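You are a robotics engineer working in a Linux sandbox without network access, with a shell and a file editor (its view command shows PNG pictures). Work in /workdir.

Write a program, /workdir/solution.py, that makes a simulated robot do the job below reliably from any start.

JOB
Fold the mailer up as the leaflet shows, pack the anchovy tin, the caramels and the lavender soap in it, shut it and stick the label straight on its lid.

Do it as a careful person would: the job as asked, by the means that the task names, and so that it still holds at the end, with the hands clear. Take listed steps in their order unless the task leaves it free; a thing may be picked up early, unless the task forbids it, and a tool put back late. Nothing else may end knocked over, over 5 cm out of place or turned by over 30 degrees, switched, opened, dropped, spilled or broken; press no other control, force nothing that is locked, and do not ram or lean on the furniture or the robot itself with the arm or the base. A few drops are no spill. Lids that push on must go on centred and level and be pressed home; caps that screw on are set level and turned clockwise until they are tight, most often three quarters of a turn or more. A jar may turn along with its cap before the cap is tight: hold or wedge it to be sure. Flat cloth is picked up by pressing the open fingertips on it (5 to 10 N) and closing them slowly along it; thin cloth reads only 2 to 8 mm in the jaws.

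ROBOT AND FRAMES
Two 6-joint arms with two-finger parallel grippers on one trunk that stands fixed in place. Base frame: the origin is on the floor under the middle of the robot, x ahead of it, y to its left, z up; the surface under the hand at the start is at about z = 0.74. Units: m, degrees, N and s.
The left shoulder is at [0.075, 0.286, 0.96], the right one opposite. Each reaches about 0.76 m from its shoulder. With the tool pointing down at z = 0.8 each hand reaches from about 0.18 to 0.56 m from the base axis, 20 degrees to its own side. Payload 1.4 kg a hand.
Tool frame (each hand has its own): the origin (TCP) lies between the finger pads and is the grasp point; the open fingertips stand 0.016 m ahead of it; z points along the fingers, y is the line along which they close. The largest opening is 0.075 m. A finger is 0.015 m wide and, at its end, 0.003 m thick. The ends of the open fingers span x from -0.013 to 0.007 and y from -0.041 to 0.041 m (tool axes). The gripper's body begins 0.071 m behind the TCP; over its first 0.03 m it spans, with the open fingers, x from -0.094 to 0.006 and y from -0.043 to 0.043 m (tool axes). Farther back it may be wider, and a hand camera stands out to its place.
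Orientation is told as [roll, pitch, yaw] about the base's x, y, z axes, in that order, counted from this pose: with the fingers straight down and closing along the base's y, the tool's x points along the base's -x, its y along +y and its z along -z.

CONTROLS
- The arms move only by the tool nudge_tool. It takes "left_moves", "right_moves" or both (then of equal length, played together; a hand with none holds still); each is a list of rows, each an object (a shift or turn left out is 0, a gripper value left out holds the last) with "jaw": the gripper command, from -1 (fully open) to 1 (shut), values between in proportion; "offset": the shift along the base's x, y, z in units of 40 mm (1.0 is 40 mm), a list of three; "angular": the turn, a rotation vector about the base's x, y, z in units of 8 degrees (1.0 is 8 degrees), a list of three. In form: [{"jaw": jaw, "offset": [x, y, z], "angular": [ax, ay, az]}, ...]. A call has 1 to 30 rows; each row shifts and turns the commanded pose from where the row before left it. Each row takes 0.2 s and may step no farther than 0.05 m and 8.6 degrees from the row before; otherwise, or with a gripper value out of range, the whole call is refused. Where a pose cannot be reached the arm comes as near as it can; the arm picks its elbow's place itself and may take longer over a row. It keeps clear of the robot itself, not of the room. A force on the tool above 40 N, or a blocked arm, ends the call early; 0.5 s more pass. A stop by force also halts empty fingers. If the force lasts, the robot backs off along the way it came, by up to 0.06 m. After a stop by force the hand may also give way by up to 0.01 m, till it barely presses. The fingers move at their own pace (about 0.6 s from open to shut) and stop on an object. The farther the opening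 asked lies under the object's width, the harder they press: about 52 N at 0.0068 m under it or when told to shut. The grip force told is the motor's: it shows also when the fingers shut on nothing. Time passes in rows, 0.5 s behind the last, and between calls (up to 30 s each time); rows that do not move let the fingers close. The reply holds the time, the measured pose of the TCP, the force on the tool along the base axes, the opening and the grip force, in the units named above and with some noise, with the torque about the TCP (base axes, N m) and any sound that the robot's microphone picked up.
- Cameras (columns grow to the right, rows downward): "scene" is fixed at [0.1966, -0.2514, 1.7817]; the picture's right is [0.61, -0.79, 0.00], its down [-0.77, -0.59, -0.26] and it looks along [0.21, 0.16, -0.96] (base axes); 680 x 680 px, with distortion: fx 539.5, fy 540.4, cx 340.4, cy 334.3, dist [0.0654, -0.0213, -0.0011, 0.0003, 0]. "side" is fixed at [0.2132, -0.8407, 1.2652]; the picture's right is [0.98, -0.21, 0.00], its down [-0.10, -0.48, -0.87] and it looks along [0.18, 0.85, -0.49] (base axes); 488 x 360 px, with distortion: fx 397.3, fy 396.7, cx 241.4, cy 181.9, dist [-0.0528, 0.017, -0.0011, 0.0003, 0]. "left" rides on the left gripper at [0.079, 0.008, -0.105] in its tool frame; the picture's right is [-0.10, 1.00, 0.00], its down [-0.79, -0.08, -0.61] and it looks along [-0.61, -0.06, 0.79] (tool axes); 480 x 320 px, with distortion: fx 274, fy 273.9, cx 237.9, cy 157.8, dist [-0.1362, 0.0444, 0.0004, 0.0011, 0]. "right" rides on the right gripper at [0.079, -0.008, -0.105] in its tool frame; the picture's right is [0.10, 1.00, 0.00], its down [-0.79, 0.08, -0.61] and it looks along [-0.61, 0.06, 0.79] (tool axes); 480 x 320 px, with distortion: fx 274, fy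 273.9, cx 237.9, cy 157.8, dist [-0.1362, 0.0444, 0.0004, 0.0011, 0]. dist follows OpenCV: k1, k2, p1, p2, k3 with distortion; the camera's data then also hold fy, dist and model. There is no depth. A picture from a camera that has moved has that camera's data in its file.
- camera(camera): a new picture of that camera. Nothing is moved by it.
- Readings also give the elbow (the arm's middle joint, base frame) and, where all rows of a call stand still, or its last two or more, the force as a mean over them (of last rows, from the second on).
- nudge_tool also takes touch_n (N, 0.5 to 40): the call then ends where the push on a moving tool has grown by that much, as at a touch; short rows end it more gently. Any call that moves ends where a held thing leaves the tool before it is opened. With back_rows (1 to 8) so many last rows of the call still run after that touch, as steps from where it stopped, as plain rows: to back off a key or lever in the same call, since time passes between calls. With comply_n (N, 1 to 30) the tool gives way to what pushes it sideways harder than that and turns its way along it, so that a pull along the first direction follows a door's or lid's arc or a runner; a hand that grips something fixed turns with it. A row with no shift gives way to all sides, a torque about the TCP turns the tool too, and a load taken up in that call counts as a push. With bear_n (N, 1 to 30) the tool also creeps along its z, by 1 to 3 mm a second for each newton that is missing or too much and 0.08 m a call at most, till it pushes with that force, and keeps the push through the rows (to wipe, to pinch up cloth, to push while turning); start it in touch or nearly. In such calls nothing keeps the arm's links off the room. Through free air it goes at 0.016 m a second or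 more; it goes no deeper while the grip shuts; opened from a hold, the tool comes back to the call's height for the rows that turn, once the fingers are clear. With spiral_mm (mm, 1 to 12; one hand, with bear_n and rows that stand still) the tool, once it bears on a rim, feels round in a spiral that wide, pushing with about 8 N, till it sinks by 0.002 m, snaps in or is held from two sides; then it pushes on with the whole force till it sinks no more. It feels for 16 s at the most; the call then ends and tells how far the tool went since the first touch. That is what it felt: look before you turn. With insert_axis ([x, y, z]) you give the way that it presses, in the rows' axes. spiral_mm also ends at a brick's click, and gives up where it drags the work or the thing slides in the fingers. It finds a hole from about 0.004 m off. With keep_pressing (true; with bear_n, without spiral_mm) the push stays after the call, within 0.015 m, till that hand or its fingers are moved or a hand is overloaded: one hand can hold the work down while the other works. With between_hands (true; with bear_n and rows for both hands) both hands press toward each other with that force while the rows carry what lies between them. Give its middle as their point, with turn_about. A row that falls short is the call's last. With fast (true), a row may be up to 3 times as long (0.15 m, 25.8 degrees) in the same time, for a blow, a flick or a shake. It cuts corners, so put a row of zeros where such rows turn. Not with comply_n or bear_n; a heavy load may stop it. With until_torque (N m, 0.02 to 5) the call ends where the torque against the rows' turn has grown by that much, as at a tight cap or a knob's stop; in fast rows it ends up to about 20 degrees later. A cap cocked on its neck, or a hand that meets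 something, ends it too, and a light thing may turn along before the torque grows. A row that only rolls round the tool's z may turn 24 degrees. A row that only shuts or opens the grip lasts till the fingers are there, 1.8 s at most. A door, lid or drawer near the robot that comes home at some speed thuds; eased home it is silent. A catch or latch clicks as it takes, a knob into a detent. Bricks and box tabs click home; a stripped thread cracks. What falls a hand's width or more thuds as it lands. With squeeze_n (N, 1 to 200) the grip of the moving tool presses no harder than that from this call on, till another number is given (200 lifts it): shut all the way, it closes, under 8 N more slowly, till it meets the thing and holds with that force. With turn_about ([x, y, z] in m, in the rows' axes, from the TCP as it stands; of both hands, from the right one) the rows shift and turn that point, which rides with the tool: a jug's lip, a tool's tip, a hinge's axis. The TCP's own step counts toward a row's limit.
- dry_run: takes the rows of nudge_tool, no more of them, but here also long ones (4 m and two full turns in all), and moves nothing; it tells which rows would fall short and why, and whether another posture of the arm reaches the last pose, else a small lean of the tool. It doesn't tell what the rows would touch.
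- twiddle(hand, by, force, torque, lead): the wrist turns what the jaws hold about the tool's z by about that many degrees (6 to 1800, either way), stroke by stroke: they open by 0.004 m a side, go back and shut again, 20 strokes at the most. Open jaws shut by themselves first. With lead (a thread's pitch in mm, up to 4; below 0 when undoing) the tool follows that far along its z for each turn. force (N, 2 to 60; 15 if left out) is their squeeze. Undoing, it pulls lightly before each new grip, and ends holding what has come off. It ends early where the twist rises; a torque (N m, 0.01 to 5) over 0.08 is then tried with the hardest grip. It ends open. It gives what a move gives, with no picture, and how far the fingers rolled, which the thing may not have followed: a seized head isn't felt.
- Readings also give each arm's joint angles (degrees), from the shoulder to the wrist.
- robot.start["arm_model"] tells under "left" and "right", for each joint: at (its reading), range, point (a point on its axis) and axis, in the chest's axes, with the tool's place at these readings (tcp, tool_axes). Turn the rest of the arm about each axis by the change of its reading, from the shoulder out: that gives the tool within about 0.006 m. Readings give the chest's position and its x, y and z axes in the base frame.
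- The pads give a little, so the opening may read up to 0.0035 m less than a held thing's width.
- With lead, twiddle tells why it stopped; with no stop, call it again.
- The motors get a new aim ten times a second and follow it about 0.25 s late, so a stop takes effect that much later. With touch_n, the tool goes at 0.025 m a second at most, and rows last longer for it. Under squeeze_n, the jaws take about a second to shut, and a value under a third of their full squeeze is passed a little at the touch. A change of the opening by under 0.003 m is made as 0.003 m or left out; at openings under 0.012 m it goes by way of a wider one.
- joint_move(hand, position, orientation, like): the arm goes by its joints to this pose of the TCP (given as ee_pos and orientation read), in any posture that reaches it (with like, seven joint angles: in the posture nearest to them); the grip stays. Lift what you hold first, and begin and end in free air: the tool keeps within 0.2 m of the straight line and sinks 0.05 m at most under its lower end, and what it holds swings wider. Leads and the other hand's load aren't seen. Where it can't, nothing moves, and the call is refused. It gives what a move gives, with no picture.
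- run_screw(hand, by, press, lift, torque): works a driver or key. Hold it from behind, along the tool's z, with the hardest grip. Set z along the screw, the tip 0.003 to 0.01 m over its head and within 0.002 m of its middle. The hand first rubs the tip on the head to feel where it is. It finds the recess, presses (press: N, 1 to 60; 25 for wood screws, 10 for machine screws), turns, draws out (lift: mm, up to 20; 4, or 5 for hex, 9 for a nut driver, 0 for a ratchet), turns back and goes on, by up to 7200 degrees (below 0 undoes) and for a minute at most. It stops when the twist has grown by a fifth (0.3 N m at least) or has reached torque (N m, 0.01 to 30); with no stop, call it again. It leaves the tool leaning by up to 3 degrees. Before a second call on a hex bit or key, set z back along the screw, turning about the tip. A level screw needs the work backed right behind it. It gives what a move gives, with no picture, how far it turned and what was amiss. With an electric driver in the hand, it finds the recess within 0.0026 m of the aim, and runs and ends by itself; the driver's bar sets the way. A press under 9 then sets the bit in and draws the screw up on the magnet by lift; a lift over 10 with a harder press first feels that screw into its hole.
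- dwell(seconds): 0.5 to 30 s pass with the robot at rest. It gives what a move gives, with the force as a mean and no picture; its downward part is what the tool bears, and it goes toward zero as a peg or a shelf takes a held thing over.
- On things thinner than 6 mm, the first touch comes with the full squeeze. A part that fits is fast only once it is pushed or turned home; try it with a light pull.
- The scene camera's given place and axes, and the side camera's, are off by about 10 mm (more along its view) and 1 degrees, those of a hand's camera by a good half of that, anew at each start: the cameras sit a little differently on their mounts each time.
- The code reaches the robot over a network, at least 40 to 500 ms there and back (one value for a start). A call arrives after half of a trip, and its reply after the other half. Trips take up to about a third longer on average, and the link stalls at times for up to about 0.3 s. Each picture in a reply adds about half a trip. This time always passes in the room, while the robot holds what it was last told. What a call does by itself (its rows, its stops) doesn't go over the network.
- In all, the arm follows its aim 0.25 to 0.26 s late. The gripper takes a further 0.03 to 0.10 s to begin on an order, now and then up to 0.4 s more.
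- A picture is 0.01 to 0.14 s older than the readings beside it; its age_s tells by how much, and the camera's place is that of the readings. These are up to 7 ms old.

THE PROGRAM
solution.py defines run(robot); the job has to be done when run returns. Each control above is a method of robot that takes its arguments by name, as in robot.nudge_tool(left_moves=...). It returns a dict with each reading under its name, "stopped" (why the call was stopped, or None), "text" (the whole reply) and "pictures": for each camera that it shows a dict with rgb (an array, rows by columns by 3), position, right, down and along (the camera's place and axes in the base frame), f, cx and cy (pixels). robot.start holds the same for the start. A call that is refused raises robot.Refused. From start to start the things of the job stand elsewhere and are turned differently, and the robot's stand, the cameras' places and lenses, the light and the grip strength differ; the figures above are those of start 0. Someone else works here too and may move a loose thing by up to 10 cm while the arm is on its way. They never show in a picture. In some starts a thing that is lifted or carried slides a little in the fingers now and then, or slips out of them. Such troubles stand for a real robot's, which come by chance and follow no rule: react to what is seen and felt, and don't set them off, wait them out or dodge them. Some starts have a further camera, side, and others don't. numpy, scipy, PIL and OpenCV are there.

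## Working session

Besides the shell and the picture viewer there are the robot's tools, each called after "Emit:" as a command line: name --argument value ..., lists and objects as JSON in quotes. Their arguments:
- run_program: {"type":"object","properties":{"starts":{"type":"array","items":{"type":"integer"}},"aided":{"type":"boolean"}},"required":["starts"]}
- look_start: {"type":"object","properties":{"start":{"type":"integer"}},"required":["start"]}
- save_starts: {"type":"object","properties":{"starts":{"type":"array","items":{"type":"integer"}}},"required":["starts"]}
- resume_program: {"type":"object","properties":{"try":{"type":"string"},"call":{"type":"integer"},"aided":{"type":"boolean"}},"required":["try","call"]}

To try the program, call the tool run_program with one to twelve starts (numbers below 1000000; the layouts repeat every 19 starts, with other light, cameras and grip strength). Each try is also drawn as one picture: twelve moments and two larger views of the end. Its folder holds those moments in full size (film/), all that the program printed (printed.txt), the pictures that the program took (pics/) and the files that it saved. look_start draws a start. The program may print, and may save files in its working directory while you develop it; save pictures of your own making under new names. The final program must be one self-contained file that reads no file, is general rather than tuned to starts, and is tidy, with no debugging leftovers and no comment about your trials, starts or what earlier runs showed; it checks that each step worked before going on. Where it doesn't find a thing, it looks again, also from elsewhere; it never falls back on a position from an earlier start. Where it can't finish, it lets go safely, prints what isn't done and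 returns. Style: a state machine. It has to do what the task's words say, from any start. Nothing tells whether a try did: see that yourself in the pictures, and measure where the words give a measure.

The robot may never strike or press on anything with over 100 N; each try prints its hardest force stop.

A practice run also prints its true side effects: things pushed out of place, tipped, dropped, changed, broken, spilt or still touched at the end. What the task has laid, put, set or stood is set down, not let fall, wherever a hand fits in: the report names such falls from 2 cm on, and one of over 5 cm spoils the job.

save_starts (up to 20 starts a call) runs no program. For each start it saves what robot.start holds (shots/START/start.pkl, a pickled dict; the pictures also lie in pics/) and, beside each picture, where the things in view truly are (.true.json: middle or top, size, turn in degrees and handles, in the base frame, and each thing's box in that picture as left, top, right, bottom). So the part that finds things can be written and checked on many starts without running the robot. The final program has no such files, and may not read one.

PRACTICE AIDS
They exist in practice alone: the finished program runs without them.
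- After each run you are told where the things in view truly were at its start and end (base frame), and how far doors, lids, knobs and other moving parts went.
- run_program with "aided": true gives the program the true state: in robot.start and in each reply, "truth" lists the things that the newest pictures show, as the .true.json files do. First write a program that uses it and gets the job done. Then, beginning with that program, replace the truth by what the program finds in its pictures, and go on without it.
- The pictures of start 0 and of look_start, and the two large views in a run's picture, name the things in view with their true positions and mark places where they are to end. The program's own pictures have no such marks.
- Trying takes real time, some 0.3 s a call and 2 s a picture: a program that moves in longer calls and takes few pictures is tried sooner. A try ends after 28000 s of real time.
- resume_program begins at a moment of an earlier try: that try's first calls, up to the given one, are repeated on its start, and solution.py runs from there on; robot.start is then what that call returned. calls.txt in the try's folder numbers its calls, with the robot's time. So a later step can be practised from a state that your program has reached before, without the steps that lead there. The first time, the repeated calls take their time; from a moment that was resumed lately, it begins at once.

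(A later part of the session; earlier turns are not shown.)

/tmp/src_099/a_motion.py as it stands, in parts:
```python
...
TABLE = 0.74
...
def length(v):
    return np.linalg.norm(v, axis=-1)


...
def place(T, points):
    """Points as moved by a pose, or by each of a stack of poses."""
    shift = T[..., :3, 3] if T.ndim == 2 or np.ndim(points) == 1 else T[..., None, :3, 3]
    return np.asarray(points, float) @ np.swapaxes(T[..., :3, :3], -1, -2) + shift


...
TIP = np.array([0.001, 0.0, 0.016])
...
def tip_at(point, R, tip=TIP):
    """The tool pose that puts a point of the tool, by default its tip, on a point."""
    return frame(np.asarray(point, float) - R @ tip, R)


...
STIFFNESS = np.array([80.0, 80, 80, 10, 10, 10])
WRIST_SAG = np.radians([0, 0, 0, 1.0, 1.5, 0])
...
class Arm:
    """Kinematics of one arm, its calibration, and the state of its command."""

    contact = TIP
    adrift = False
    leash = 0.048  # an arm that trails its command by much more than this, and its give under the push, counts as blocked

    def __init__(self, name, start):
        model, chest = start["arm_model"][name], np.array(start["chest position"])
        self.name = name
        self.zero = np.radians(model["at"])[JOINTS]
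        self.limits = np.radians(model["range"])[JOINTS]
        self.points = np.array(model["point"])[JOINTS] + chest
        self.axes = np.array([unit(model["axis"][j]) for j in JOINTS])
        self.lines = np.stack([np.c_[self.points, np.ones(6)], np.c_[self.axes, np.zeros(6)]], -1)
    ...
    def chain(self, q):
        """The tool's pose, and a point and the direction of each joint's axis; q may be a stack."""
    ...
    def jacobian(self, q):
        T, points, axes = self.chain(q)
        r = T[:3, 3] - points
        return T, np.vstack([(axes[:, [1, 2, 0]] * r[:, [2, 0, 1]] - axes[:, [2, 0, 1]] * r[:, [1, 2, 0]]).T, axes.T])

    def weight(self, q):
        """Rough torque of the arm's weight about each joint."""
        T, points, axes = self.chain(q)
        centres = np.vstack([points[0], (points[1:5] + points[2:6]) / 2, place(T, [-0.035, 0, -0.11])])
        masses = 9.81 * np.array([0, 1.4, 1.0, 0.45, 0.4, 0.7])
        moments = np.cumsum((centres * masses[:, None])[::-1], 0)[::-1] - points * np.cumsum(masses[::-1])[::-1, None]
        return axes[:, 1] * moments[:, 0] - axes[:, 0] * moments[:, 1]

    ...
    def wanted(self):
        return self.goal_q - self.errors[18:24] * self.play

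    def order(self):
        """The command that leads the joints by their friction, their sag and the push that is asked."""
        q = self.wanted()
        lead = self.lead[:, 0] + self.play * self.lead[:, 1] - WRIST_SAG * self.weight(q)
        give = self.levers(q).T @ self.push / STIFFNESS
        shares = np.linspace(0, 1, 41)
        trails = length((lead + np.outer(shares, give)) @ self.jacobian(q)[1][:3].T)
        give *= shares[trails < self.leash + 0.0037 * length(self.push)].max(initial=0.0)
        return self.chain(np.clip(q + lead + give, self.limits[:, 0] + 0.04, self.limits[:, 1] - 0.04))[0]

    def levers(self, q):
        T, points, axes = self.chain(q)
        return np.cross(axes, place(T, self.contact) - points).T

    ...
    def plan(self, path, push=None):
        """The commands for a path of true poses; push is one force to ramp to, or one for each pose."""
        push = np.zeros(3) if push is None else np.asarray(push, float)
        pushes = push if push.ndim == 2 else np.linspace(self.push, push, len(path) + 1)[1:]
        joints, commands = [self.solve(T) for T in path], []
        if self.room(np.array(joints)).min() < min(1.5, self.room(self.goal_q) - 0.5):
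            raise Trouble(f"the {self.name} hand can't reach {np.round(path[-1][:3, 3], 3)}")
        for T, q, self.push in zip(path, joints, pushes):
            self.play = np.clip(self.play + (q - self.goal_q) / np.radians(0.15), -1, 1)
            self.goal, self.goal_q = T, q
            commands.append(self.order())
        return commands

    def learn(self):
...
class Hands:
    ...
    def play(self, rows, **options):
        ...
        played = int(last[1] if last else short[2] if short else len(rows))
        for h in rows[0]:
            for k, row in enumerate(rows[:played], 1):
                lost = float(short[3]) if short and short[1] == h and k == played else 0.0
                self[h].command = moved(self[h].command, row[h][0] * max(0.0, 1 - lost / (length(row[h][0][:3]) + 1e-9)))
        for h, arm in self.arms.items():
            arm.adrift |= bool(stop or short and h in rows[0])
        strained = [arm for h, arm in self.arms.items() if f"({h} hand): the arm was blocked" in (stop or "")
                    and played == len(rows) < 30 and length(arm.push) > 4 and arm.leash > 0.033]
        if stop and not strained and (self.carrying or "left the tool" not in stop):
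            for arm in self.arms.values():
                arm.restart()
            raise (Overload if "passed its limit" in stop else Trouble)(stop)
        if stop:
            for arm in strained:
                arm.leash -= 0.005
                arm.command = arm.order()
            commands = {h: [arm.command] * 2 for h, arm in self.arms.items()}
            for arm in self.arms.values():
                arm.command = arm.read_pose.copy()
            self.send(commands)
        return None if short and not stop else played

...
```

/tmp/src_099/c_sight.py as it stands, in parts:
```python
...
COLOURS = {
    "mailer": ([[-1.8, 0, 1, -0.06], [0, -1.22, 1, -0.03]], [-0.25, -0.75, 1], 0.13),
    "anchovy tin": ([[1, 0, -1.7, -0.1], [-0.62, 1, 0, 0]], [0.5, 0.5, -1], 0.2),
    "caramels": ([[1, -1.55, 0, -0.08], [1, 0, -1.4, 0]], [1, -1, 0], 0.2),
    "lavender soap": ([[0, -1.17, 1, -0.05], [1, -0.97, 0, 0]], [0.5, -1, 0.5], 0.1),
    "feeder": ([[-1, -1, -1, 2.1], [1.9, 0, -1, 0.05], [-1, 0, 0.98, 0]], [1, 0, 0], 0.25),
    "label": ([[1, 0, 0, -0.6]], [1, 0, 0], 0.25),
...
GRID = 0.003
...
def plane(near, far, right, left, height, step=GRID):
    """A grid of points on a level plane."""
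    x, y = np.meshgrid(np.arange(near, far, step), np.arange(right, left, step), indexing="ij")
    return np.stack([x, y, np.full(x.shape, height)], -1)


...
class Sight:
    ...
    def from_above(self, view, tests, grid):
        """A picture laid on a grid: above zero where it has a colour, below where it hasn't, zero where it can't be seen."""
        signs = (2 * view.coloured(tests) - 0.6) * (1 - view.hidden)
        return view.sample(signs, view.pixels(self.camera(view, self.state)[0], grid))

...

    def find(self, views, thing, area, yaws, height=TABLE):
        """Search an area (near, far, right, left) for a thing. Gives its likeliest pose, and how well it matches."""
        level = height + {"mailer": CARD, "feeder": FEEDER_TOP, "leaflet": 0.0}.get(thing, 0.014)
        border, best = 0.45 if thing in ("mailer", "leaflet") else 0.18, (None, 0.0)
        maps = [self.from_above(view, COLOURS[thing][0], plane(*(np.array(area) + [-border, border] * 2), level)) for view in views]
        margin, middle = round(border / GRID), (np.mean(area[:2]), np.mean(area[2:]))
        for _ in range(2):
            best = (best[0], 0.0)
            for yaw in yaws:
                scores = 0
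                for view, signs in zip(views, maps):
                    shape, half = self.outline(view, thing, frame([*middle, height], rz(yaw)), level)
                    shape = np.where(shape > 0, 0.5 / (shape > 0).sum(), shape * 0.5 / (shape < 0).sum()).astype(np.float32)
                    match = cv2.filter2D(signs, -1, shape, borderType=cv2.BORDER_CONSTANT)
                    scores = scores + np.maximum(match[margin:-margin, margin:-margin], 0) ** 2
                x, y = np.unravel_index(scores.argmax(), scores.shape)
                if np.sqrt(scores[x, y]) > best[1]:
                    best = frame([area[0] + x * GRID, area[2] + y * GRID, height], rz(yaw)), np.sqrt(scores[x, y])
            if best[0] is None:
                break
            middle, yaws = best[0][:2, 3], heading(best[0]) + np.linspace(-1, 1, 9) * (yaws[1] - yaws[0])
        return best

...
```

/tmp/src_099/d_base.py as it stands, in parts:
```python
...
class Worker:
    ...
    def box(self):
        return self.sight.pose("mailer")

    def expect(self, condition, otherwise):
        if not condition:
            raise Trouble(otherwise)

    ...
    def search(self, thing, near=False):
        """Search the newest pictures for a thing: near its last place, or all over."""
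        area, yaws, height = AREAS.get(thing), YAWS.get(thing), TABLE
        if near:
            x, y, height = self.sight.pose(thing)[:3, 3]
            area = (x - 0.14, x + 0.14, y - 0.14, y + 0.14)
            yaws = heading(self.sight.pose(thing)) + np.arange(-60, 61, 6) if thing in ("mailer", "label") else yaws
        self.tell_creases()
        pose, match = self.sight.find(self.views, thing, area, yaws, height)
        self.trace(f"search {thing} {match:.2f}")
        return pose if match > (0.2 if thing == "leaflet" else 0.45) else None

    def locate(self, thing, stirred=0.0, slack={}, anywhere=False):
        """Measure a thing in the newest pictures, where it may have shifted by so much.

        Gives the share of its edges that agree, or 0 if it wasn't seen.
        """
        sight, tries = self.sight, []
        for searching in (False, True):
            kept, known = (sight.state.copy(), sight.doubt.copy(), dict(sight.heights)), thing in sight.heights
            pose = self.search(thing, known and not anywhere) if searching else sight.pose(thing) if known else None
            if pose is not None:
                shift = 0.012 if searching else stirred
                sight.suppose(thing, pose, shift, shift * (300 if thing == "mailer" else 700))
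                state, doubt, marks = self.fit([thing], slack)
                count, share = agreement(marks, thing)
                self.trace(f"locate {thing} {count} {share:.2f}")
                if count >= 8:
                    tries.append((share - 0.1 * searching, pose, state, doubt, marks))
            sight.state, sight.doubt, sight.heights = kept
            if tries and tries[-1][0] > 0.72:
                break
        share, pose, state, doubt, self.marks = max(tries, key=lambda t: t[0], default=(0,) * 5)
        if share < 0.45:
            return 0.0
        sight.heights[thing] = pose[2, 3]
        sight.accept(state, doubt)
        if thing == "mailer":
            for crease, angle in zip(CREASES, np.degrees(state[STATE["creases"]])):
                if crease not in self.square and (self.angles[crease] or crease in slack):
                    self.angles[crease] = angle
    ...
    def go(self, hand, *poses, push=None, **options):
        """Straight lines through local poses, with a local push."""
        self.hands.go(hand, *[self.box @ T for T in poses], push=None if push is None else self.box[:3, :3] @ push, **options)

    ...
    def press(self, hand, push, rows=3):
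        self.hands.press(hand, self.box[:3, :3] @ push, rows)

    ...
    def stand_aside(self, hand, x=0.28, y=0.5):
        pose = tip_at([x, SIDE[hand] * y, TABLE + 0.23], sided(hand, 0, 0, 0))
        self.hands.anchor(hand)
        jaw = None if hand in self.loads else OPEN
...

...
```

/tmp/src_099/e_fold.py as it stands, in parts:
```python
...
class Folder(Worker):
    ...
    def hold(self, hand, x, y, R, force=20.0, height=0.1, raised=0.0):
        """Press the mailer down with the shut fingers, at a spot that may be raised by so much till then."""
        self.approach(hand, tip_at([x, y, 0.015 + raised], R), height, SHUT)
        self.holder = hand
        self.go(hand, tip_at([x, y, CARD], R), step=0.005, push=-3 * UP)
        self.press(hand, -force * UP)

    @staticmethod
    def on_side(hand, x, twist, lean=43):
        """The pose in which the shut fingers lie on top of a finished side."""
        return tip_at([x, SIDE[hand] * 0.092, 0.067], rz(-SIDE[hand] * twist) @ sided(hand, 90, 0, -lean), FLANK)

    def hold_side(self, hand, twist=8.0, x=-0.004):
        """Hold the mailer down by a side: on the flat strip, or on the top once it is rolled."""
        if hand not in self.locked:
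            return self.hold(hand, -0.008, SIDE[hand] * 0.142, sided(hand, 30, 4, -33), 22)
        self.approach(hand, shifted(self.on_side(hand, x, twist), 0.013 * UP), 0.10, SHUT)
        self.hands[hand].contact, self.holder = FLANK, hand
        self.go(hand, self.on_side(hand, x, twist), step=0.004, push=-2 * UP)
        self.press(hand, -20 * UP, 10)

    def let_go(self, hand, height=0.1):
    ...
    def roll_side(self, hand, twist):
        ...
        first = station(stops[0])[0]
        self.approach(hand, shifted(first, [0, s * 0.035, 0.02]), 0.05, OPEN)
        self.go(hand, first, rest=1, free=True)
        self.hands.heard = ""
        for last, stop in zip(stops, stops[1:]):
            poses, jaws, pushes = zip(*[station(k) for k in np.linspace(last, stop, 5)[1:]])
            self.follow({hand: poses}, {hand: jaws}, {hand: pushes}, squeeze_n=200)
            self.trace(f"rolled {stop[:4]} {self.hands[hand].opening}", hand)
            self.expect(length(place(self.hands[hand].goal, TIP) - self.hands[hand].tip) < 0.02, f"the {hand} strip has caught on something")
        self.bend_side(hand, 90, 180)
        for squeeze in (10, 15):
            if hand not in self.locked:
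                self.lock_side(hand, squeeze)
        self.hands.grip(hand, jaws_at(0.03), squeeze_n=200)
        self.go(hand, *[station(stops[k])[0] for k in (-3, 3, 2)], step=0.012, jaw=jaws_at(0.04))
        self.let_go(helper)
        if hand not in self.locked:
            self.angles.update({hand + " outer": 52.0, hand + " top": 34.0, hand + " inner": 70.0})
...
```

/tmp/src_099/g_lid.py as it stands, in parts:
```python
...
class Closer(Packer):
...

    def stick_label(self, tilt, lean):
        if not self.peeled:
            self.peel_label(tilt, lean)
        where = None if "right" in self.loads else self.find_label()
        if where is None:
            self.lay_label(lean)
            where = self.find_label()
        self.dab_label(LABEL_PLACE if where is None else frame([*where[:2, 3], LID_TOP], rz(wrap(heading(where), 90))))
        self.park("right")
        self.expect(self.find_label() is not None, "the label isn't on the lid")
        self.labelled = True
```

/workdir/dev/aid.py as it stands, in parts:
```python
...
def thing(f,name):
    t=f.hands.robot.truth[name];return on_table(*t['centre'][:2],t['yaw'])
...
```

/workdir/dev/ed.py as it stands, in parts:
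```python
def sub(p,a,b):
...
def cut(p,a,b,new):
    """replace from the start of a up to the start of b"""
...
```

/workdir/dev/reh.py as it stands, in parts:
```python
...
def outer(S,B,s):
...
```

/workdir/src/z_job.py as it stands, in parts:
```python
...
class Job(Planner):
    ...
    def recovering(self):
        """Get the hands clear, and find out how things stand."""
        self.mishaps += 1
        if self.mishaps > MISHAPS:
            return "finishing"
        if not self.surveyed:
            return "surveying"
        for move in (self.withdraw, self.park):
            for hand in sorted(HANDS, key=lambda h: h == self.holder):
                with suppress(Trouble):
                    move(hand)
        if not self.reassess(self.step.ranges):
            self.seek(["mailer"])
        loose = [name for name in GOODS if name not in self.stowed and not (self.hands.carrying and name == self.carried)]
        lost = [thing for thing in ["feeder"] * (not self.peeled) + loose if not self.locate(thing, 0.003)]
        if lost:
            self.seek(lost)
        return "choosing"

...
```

```bash
cd /workdir/dev; cat ed.py; cat > /tmp/e100.py <<'EOF'
from ed import *
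# --- sight
sub('c_sight.py','''    "anchovy tin": ([[1, 0, -1.7, -0.1], [-0.62, 1, 0, 0]], [0.5, 0.5, -1], 0.2),
    "caramels": ([[1, -1.55, 0, -0.08], [1, 0, -1.4, 0]], [1, -1, 0], 0.2),
    "lavender soap": ([[0, -1.17, 1, -0.05], [1, -0.97, 0, 0]], [0.5, -1, 0.5], 0.1),
''','''    "anchovy tin": ([[0.5, 0.5, -1.22, -0.08], [-0.7, 1, 0, 0]], [0.5, 0.5, -1], 0.13),
    "caramels": ([[1, -1.15, 0, -0.07], [1, 0, -1.2, 0], [0, -1, 1, 0.17]], [1, -1, 0], 0.14),
    "lavender soap": ([[0, -1.08, 1, -0.04], [1, -0.97, 0, 0], [-1, 0, 1, 0]], [0.5, -1, 0.5], 0.08),
''')
sub('c_sight.py','''    def find(self, views, thing, area, yaws, height=TABLE):
        """Search an area (near, far, right, left) for a thing. Gives its likeliest pose, and how well it matches."""''',
'''    def find(self, views, thing, area, yaws, height=TABLE, edges=()):
        """Search an area (near, far, right, left) for a thing. Gives its likeliest pose, and how well it matches.

        What lies beyond the table's edges, or is much too large, is none of the goods.
        """''')
sub('c_sight.py','''        maps = [self.from_above(view, COLOURS[thing][0], plane(*(np.array(area) + [-border, border] * 2), level)) for view in views]
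''','''        grid = plane(*(np.array(area) + [-border, border] * 2), level)
        maps = [self.from_above(view, COLOURS[thing][0], grid) for view in views]
        for signs in maps * (thing in GOODS):
            _, blobs, sizes, _ = cv2.connectedComponentsWithStats((signs > 0.7).astype(np.uint8))
            signs[(blobs > 0) & (sizes[:, 2:4].max(1) * GRID > 0.17)[blobs]] = 0
            for normal, offset in edges:
                signs[grid @ normal < offset - 0.02] = 0
''')
sub('d_base.py','pose, match = self.sight.find(self.views, thing, area, yaws, height)','pose, match = self.sight.find(self.views, thing, area, yaws, height, self.edges)')
sub('d_base.py','''        Gives the share of its edges that agree, or 0 if it wasn't seen.
''','''        Gives the share of its edges that agree, or 0 if it wasn't seen. A good whose edges glint is taken as it was found.
''')
sub('d_base.py','''                    tries.append((share - 0.1 * searching, pose, state, doubt, marks))
            sight.state, sight.doubt, sight.heights = kept
            if tries and tries[-1][0] > 0.72:''','''                    tries.append((share - 0.1 * searching, pose, state, doubt, marks))
                if searching and thing in GOODS:
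                    tries.append((0.46, pose, sight.state.copy(), sight.doubt.copy(), []))
            sight.state, sight.doubt, sight.heights = kept
            if tries and tries[-1][0] > 0.72:''')
sub('d_base.py','return pose if match > (0.2 if thing == "leaflet" else 0.45) else None','return pose if match > (0.2 if thing == "leaflet" else 0.5 if thing in GOODS else 0.45) else None')
sub('z_job.py','''        loose = [name for name in GOODS if name not in self.stowed and not (self.hands.carrying and name == self.carried)]
''','''        loose = [name for name in GOODS if name not in self.stowed and not (self.hands.carrying and name == self.carried)]
        if self.step.moves == "pack" and self.attempts[self.step.name] > 1:
            self.sight.heights.pop(self.way[0], None)
''')
# --- leash
sub('a_motion.py','''    leash = 0.048  # an arm that trails its command by much more than this, and its give under the push, counts as blocked
''','''    leash = 0.078  # a tool that ends a call much farther than this from its command, unless it pushes hard, counts as blocked
''')
cut('a_motion.py','    def order(self):','    def levers(self, q):','''    def order(self, last=True):
        """The command that leads the joints by their friction, their sag and the push that is asked.

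        The last of a call leads less where it has to; friction then keeps the push up.
        """
        q, push = self.wanted(), length(self.push)
        lead = self.lead[:, 0] + self.play * self.lead[:, 1] - WRIST_SAG * self.weight(q)
        give = self.levers(q).T @ self.push / STIFFNESS
        shares, (T, J) = np.linspace(0, 1, 41), self.jacobian(q)
        trails = (lead + np.outer(shares, give)) @ J[:3].T
        allowed = length(trails) < 0.048 + 0.0037 * push
        if last:
            allowed &= length(trails + (T - self.goal)[:3, 3]) < self.leash + 0.004 * max(0.0, push - 8)
        give *= shares[allowed].max(initial=0.0)
        return self.chain(np.clip(q + lead + give, self.limits[:, 0] + 0.04, self.limits[:, 1] - 0.04))[0]

''')
sub('a_motion.py','''            commands.append(self.order())
        return commands
''','''            commands.append(self.order(last=False))
        return commands if np.allclose(commands[-1], self.order()) else commands + commands[-1:] + [self.order()]
''')
sub('a_motion.py','and length(arm.push) > 4 and arm.leash > 0.033]','and length(arm.push) > 4 and arm.leash > 0.06]')
sub('a_motion.py','arm.leash -= 0.005','arm.leash -= 0.007')
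# --- holding
sub('e_fold.py','''        self.go(hand, tip_at([x, y, CARD], R), step=0.005, push=-3 * UP)
        self.press(hand, -force * UP)
''','''        self.go(hand, tip_at([x, y, CARD], R), step=0.005, push=-3 * UP)
        self.bear_down(hand, force)

    def bear_down(self, hand, force, rows=3):
        """Press down with a force, or with less where the joints' friction brings its reading near the robot's limit."""
        self.press(hand, -0.7 * force * UP, rows)
        self.press(hand, -min(force, 0.7 * force + 31 - length(self.hands[hand].force)) * UP)
''')
sub('e_fold.py','''        self.press(hand, -20 * UP, 10)
''','''        self.bear_down(hand, 20, 7)
''')
sub('e_fold.py','''            self.expect(length(place(self.hands[hand].goal, TIP) - self.hands[hand].tip) < 0.02, f"the {hand} strip has caught on something")
''','''            lag = (place(self.hands[hand].goal, TIP) - self.hands[hand].tip) @ self.box[:3, 1:3]
            self.expect(length(lag) < 0.02, f"the {hand} strip has caught on something")
''')
# --- label
sub('g_lid.py','''    def stick_label(self, tilt, lean):
        if not self.peeled:''','''    def stick_label(self, tilt, lean):
        self.stand_aside("left")
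        if not self.peeled:''')
EOF
PYTHONPATH=. python /tmp/e100.py && python smoke.py; sed -n 1,124p ../src/c_room.py
```

```text
def sub(p,a,b):
    p='/workdir/src/'+p;s=open(p).read();assert s.count(a)==1,(p,s.count(a),a);open(p,'w').write(s.replace(a,b))
def cut(p,a,b,new):
    """replace from the start of a up to the start of b"""
    p='/workdir/src/'+p;s=open(p).read();assert s.count(a)==1,(p,s.count(a),a);i=s.index(a);j=s.index(b,i+1) if b else len(s);open(p,'w').write(s[:i]+new+s[j:])
crease the front and back walls [8, 8]; raise the back wall [51, 33]; stand the back wall up [56, 42]; stand the front wall up [36, 28]; fold the right front ear in [34]; fold the left front ear in [31]; fold the right back ear in [33]; fold the left back ear in [39]; raise the right side [40]; roll the right side in [41, 41]; raise the left side [62]; roll the left side in [42, 42]; pack the anchovy tin [60]; pack the caramels [60]; pack the lavender soap [62]; draw the goods off the walls [62]; fold the right wing in [44]; fold the left wing in [54]; crease the tuck flap [28]; shut the lid [15]; stick the label on [27]; 


# ---------------------------------------------------------------- keeping clear

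def arm_balls():
    """Balls that cover an arm: link, place, radius and which way the ball goes with the jaws."""
    balls = [(0, x, 0, 0.007, 0.05, 0) for x in (-0.2, -0.165, -0.125, -0.085, -0.045)]
    balls += [(0, -0.25, 0, -0.044, 0.066, 0), (1, -0.036, 0, 0.027, 0.047, 0), (1, 0.07, 0, -0.067, 0.031, 0),
              (1, 0.103, 0, -0.069, 0.025, 0), (1, 0.045, 0, -0.03, 0.035, 0), (1, 0.03, 0, -0.04, 0.03, 0), (1, 0.04, 0, -0.074, 0.033, 0),
              (2, 0, 0, -0.03, 0.03, 0), (3, -0.044, 0, -0.14, 0.031, 0), (3, -0.044, 0, -0.11, 0.031, 0),
              (3, 0.088, 0, -0.115, 0.025, 0), (3, 0.04, 0, -0.125, 0.012, 0)]
    pairs = [(1, 0, 0.012, 0, 0.033, 0), (3, -0.1, 0.034, -0.099, 0.013, 0), (3, -0.085, 0.035, -0.105, 0.016, 0),
             (3, -0.044, 0.04, -0.1, 0.014, 0)]
    pairs += [(3, x, y, -0.086, 0.015, 0) for x in (-0.08, -0.056, -0.032, -0.009) for y in (0.01, 0.029)]
    for z, thick in ((-0.06, 0.024), (-0.045, 0.017), (-0.03, 0.011), (-0.018, 0.008), (-0.008, 0.006), (0.002, 0.0045), (0.01, 0.0035)):
        r = max(thick / 2, 0.003)
        back = np.interp(z, [-0.058, -0.03, 0.016], [-0.094, -0.047, -0.005]) + 1.3 * r
        count = int((0.007 - back) / max(1.5 * r, 0.008)) + 2
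        pairs += [(3, x, thick - r, z, r, 1) for x in np.linspace(0.007 - r, min(back, 0.007 - r), count)]
    return np.array(balls + pairs + [(k, x, -y, z, r, -j) for k, x, y, z, r, j in pairs])


BALLS = arm_balls()
RADII = BALLS[:, 4]


def balls_at(arm, q, opening, balls=BALLS):
    """The middles of an arm's balls; q and the opening may be stacks."""
    T, points, axes = arm.chain(q)
    pitch, top, roll = axes[..., 3, :], SIDE[arm.name] * axes[..., 4, :], -SIDE[arm.name] * axes[..., 5, :]
    fore = unit(points[..., 3, :] - points[..., 2, :])
    fore = fore * np.cos(0.24) + np.cross(pitch, fore) * np.sin(0.24)
    links = [np.stack([fore, pitch, np.cross(fore, pitch), points[..., 3, :]], -2),
             np.stack([top, pitch, np.cross(top, pitch), points[..., 3, :]], -2),
             np.stack([top, np.cross(roll, top), roll, points[..., 5, :]], -2), np.swapaxes(T[..., :3, :], -1, -2)]
    local = np.c_[balls[:, 1:4], np.ones(len(balls))]
    middles = np.empty(q.shape[:-1] + (len(balls), 3))
    for k, link in enumerate(links):
        middles[..., balls[:, 0] == k, :] = local[balls[:, 0] == k] @ link
    return place(arm.foot(arm.errors), middles + balls[:, 5:6] * (np.asarray(opening)[..., None] / 2 * T[..., :3, 1])[..., None, :])


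class Slab:
    """A convex outline with a thickness, standing on the x-y plane of a pose."""

    def __init__(self, pose, outline, thickness):
        outline = cv2.convexHull(np.float32(outline))[:, 0].astype(float)
        sides = unit(np.roll(outline, -1, 0) - outline)
        normals = np.c_[sides[:, 1], -sides[:, 0]]
        normals = np.vstack([normals, unit(normals + np.roll(normals, 1, 0))])
        planes = np.c_[normals, 0 * normals[:, 0], -(normals * np.vstack([outline, outline])).sum(1)]
        self.planes = np.vstack([[0, 0, 1, -thickness / 2], planes]) @ inverse(pose)
        self.half = thickness / 2

    def distance(self, points):
        """How far points lie outside the slab; below zero inside it."""
        off = self.planes[:, :3] @ points.reshape(-1, 3).T + self.planes[:, 3:]
        beside, above = off[1:].max(0), abs(off[0]) - self.half
        outside = np.hypot(np.maximum(beside, 0), np.maximum(above, 0))
        return (outside + np.minimum(np.maximum(beside, above), 0)).reshape(points.shape[:-1])


def off_robot(arm, points):
    """How far points lie from the robot's trunk and shoulders, as told by the foot of an arm."""
    x, y, z = np.moveaxis(place(inverse(arm.foot(arm.errors)), points), -1, 0)
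    ahead, above = x - 0.16, abs(z - 0.8275) - 0.0375
    trunk = np.hypot(np.maximum(ahead, 0), np.maximum(above, 0)) + np.minimum(np.maximum(ahead, above), 0)
    return np.minimum(trunk, np.sqrt((x - 0.065) ** 2 + (abs(y) - 0.3) ** 2 + np.maximum(z - 0.96, 0) ** 2) - 0.055)


def between(balls, radii, others, other_radii):
    """The least room between two sets of balls, or stacks of sets."""
    squares = (balls ** 2).sum(-1)[..., None] + (others ** 2).sum(-1)[..., None, :] - 2 * balls @ np.swapaxes(others, -1, -2)
    return (np.sqrt(np.maximum(squares, 0)) - radii[:, None] - other_radii).min((-1, -2))


class Router:
    """Finds ways for one arm between slabs, the table, the robot and the other arm."""

    def __init__(self, hands, hand, slabs, opening, load=None):
        self.arm, self.slabs, self.opening, self.load = hands[hand], slabs, opening, load
        other = hands[OTHER[hand]]
        self.other = balls_at(other, other.posture(other.goal), other.opening)

    def room(self, poses):
        """The least room (m) that is left at each pose."""
        poses = np.asarray(poses)
        q = self.arm.posture(poses)
        balls, radii = balls_at(self.arm, q, self.opening), RADII
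        rooms = [self.arm.slack(q), (off_robot(self.arm, balls) - radii).min(-1) - 0.008,
                 between(balls, radii, self.other, radii) - 0.008,
                 (balls[..., 2] - radii + np.where(BALLS[:, 5] == 0, -0.004, 0.03)).min(-1) - TABLE]
        if self.load is not None:
            balls, radii = np.concatenate([balls, place(poses, self.load)], -2), np.r_[radii, [0.009] * len(self.load)]
        return np.min(rooms + [(slab.distance(balls) - radii).min(-1) for slab in self.slabs], 0)

    def route(self, goal, margin=0.02):
        """Poses that lead to the goal."""
        start, s = self.arm.goal, SIDE[self.arm.name]
        first, last = self.room([start, goal])
        if last < -0.01:
            raise Trouble(f"the {self.arm.name} hand has no room at {np.round(goal[:3, 3], 3)}")
        ends = np.array([np.r_[place(T, TIP), attitude(T[:3, :3])] for T in (start, goal)])
        home = np.array([0.3, s * 0.28, TABLE + 0.14, 0, 12, 0])
        ways = [[], [np.r_[home[:3], ends[1, 3:]]], [np.r_[home[:3], ends[0, 3:]]], [home], list(ends + [0, 0, 0.05, 0, 0, 0])]
        chance = np.random.default_rng(0)
        for k in range(200):
            count = 1 if k < 70 else 2
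            middles = [ends[0] + (ends[1] - ends[0]) * (j + chance.uniform(0.1, 0.9)) / count for j in range(count)]
            ways.append([m + [-0.02, s * 0.04, 0.04, 0, 5, 0] + chance.normal(0, [0.05, 0.08, 0.04, 30, 12, 12]) for m in middles])
        best, most = None, -0.025
        for way in ways:
            poses = [tip_at(v[:3], aim(*v[3:])) for v in way] + [goal]
            path = np.array([T for A, B in zip([start] + poses, poses) for T in line(A, B, 0.022, 8.0)])
            due = np.minimum(margin, np.minimum(*[room - 0.003 + 0.15 * length(place(path, TIP) - end[:3])
                                                  for room, end in zip((first, last), ends)]))
            spare = (self.room(path) - due).min()
            if spare > most and self.arm.slack(self.arm.posture(path)).min() > min(first, last, 0.002) - 0.002:
                best, most = poses, spare
            if most >= -0.001:
                break
        if best is None:
            raise Trouble(f"the {self.arm.name} hand finds no way to {np.round(goal[:3, 3], 3)}")
        return best
```

```bash
cd /workdir/dev; cat > /tmp/e101.py <<'EOF'
from ed import *
sub('c_sight.py','cv2.connectedComponentsWithStats((signs > 0.7).astype(np.uint8))','cv2.connectedComponentsWithStats(cv2.erode((signs > 0.7).astype(np.uint8), None))')
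EOF
PYTHONPATH=. python /tmp/e101.py; cat lk.py | head -60
```

```text
"""lk.py RUN_start [nth..]: crease angles through each roll attempt"""
from lg import *
import re
run=sys.argv[1];L={l['n']:l for l in stream(f'/workdir/runs/{run}/log.pkl')};T=open(f'/workdir/runs/{run}/trace.txt').read().split('\n');k=0;on=False;pick=list(map(int,sys.argv[2:]))
for t in T:
    m=re.match(r'\s*\[(\d+)\] (.*)',t)
    if not m: continue
    n,s=int(m[1]),m[2]
    if s.startswith('=='):
        if on: print()
        on=False
        if 'roll' in s:
            k+=1;on=not pick or k in pick;h=s.split()[3]
            if on: print(run,n,h,end=': ')
    if not on: continue
    if s.startswith(('rolled','pinched','home','pressed')) and n in L and (not s.startswith('wedged') or s.split()[1] in 'lr'):
        A={NAMES[t['name']]:t['now'] for t in L[n]['r'].get('truth',[]) if t['name'] in NAMES};f=lambda c:'%.0f'%A[h+' '+c] if h+' '+c in A else '?'
        print(s.split()[0][0]+(s.split()[1] if s.startswith('swept') and s.split()[1] not in 'lr' else '')+':'+'/'.join(f(c) for c in('outer','top','inner')),end=' ')
    if 'click' in s: print('CLICK',end=' ')
    if 'STOPPED' in s: print('STOP',end=' ')
print()
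```

```bash
cd /workdir; wc -l src/*.py; cat solution.py; cat dev/full.sh; cat dev/res.sh; ls runs | tail -20
```

```text
   473 src/a_motion.py
    72 src/b_mailer.py
   124 src/c_room.py
   417 src/c_sight.py
   310 src/d_base.py
   445 src/e_fold.py
   190 src/f_pack.py
   203 src/g_lid.py
   295 src/h_plan.py
   160 src/z_job.py
  2689 total
import sys; sys.path.insert(0,'/workdir/dev')
from rig2 import *
def run(robot):
    w,spy=begin(robot); drive(w,'surveying',mishaps=8,tries=5)
#!/bin/bash
cat > /workdir/solution.py <<EOF
import sys; sys.path.insert(0,'/workdir/dev')
from rig2 import *
def run(robot):
    w,spy=begin(robot); drive(w,'surveying',mishaps=8,tries=5)
EOF
cat /workdir/solution.py
#!/bin/bash
# res.sh RUN_start CALL "drive args"
cat > /workdir/solution.py <<EOT
import sys; sys.path.insert(0,'/workdir/dev')
from rig2 import *
def run(robot):
    w,spy=begin(robot,'$1',$2); drive(w,$3)
EOT
cat /workdir/solution.py
098_start15
098_start16
098_start17
098_start18
098_start3
098_start4
098_start6
098_start7
099_start19
099_start20
099_start21
099_start23
099_start24
099_start25
099_start27
099_start30
099_start32
099_start33
099_start34
099_start36
```

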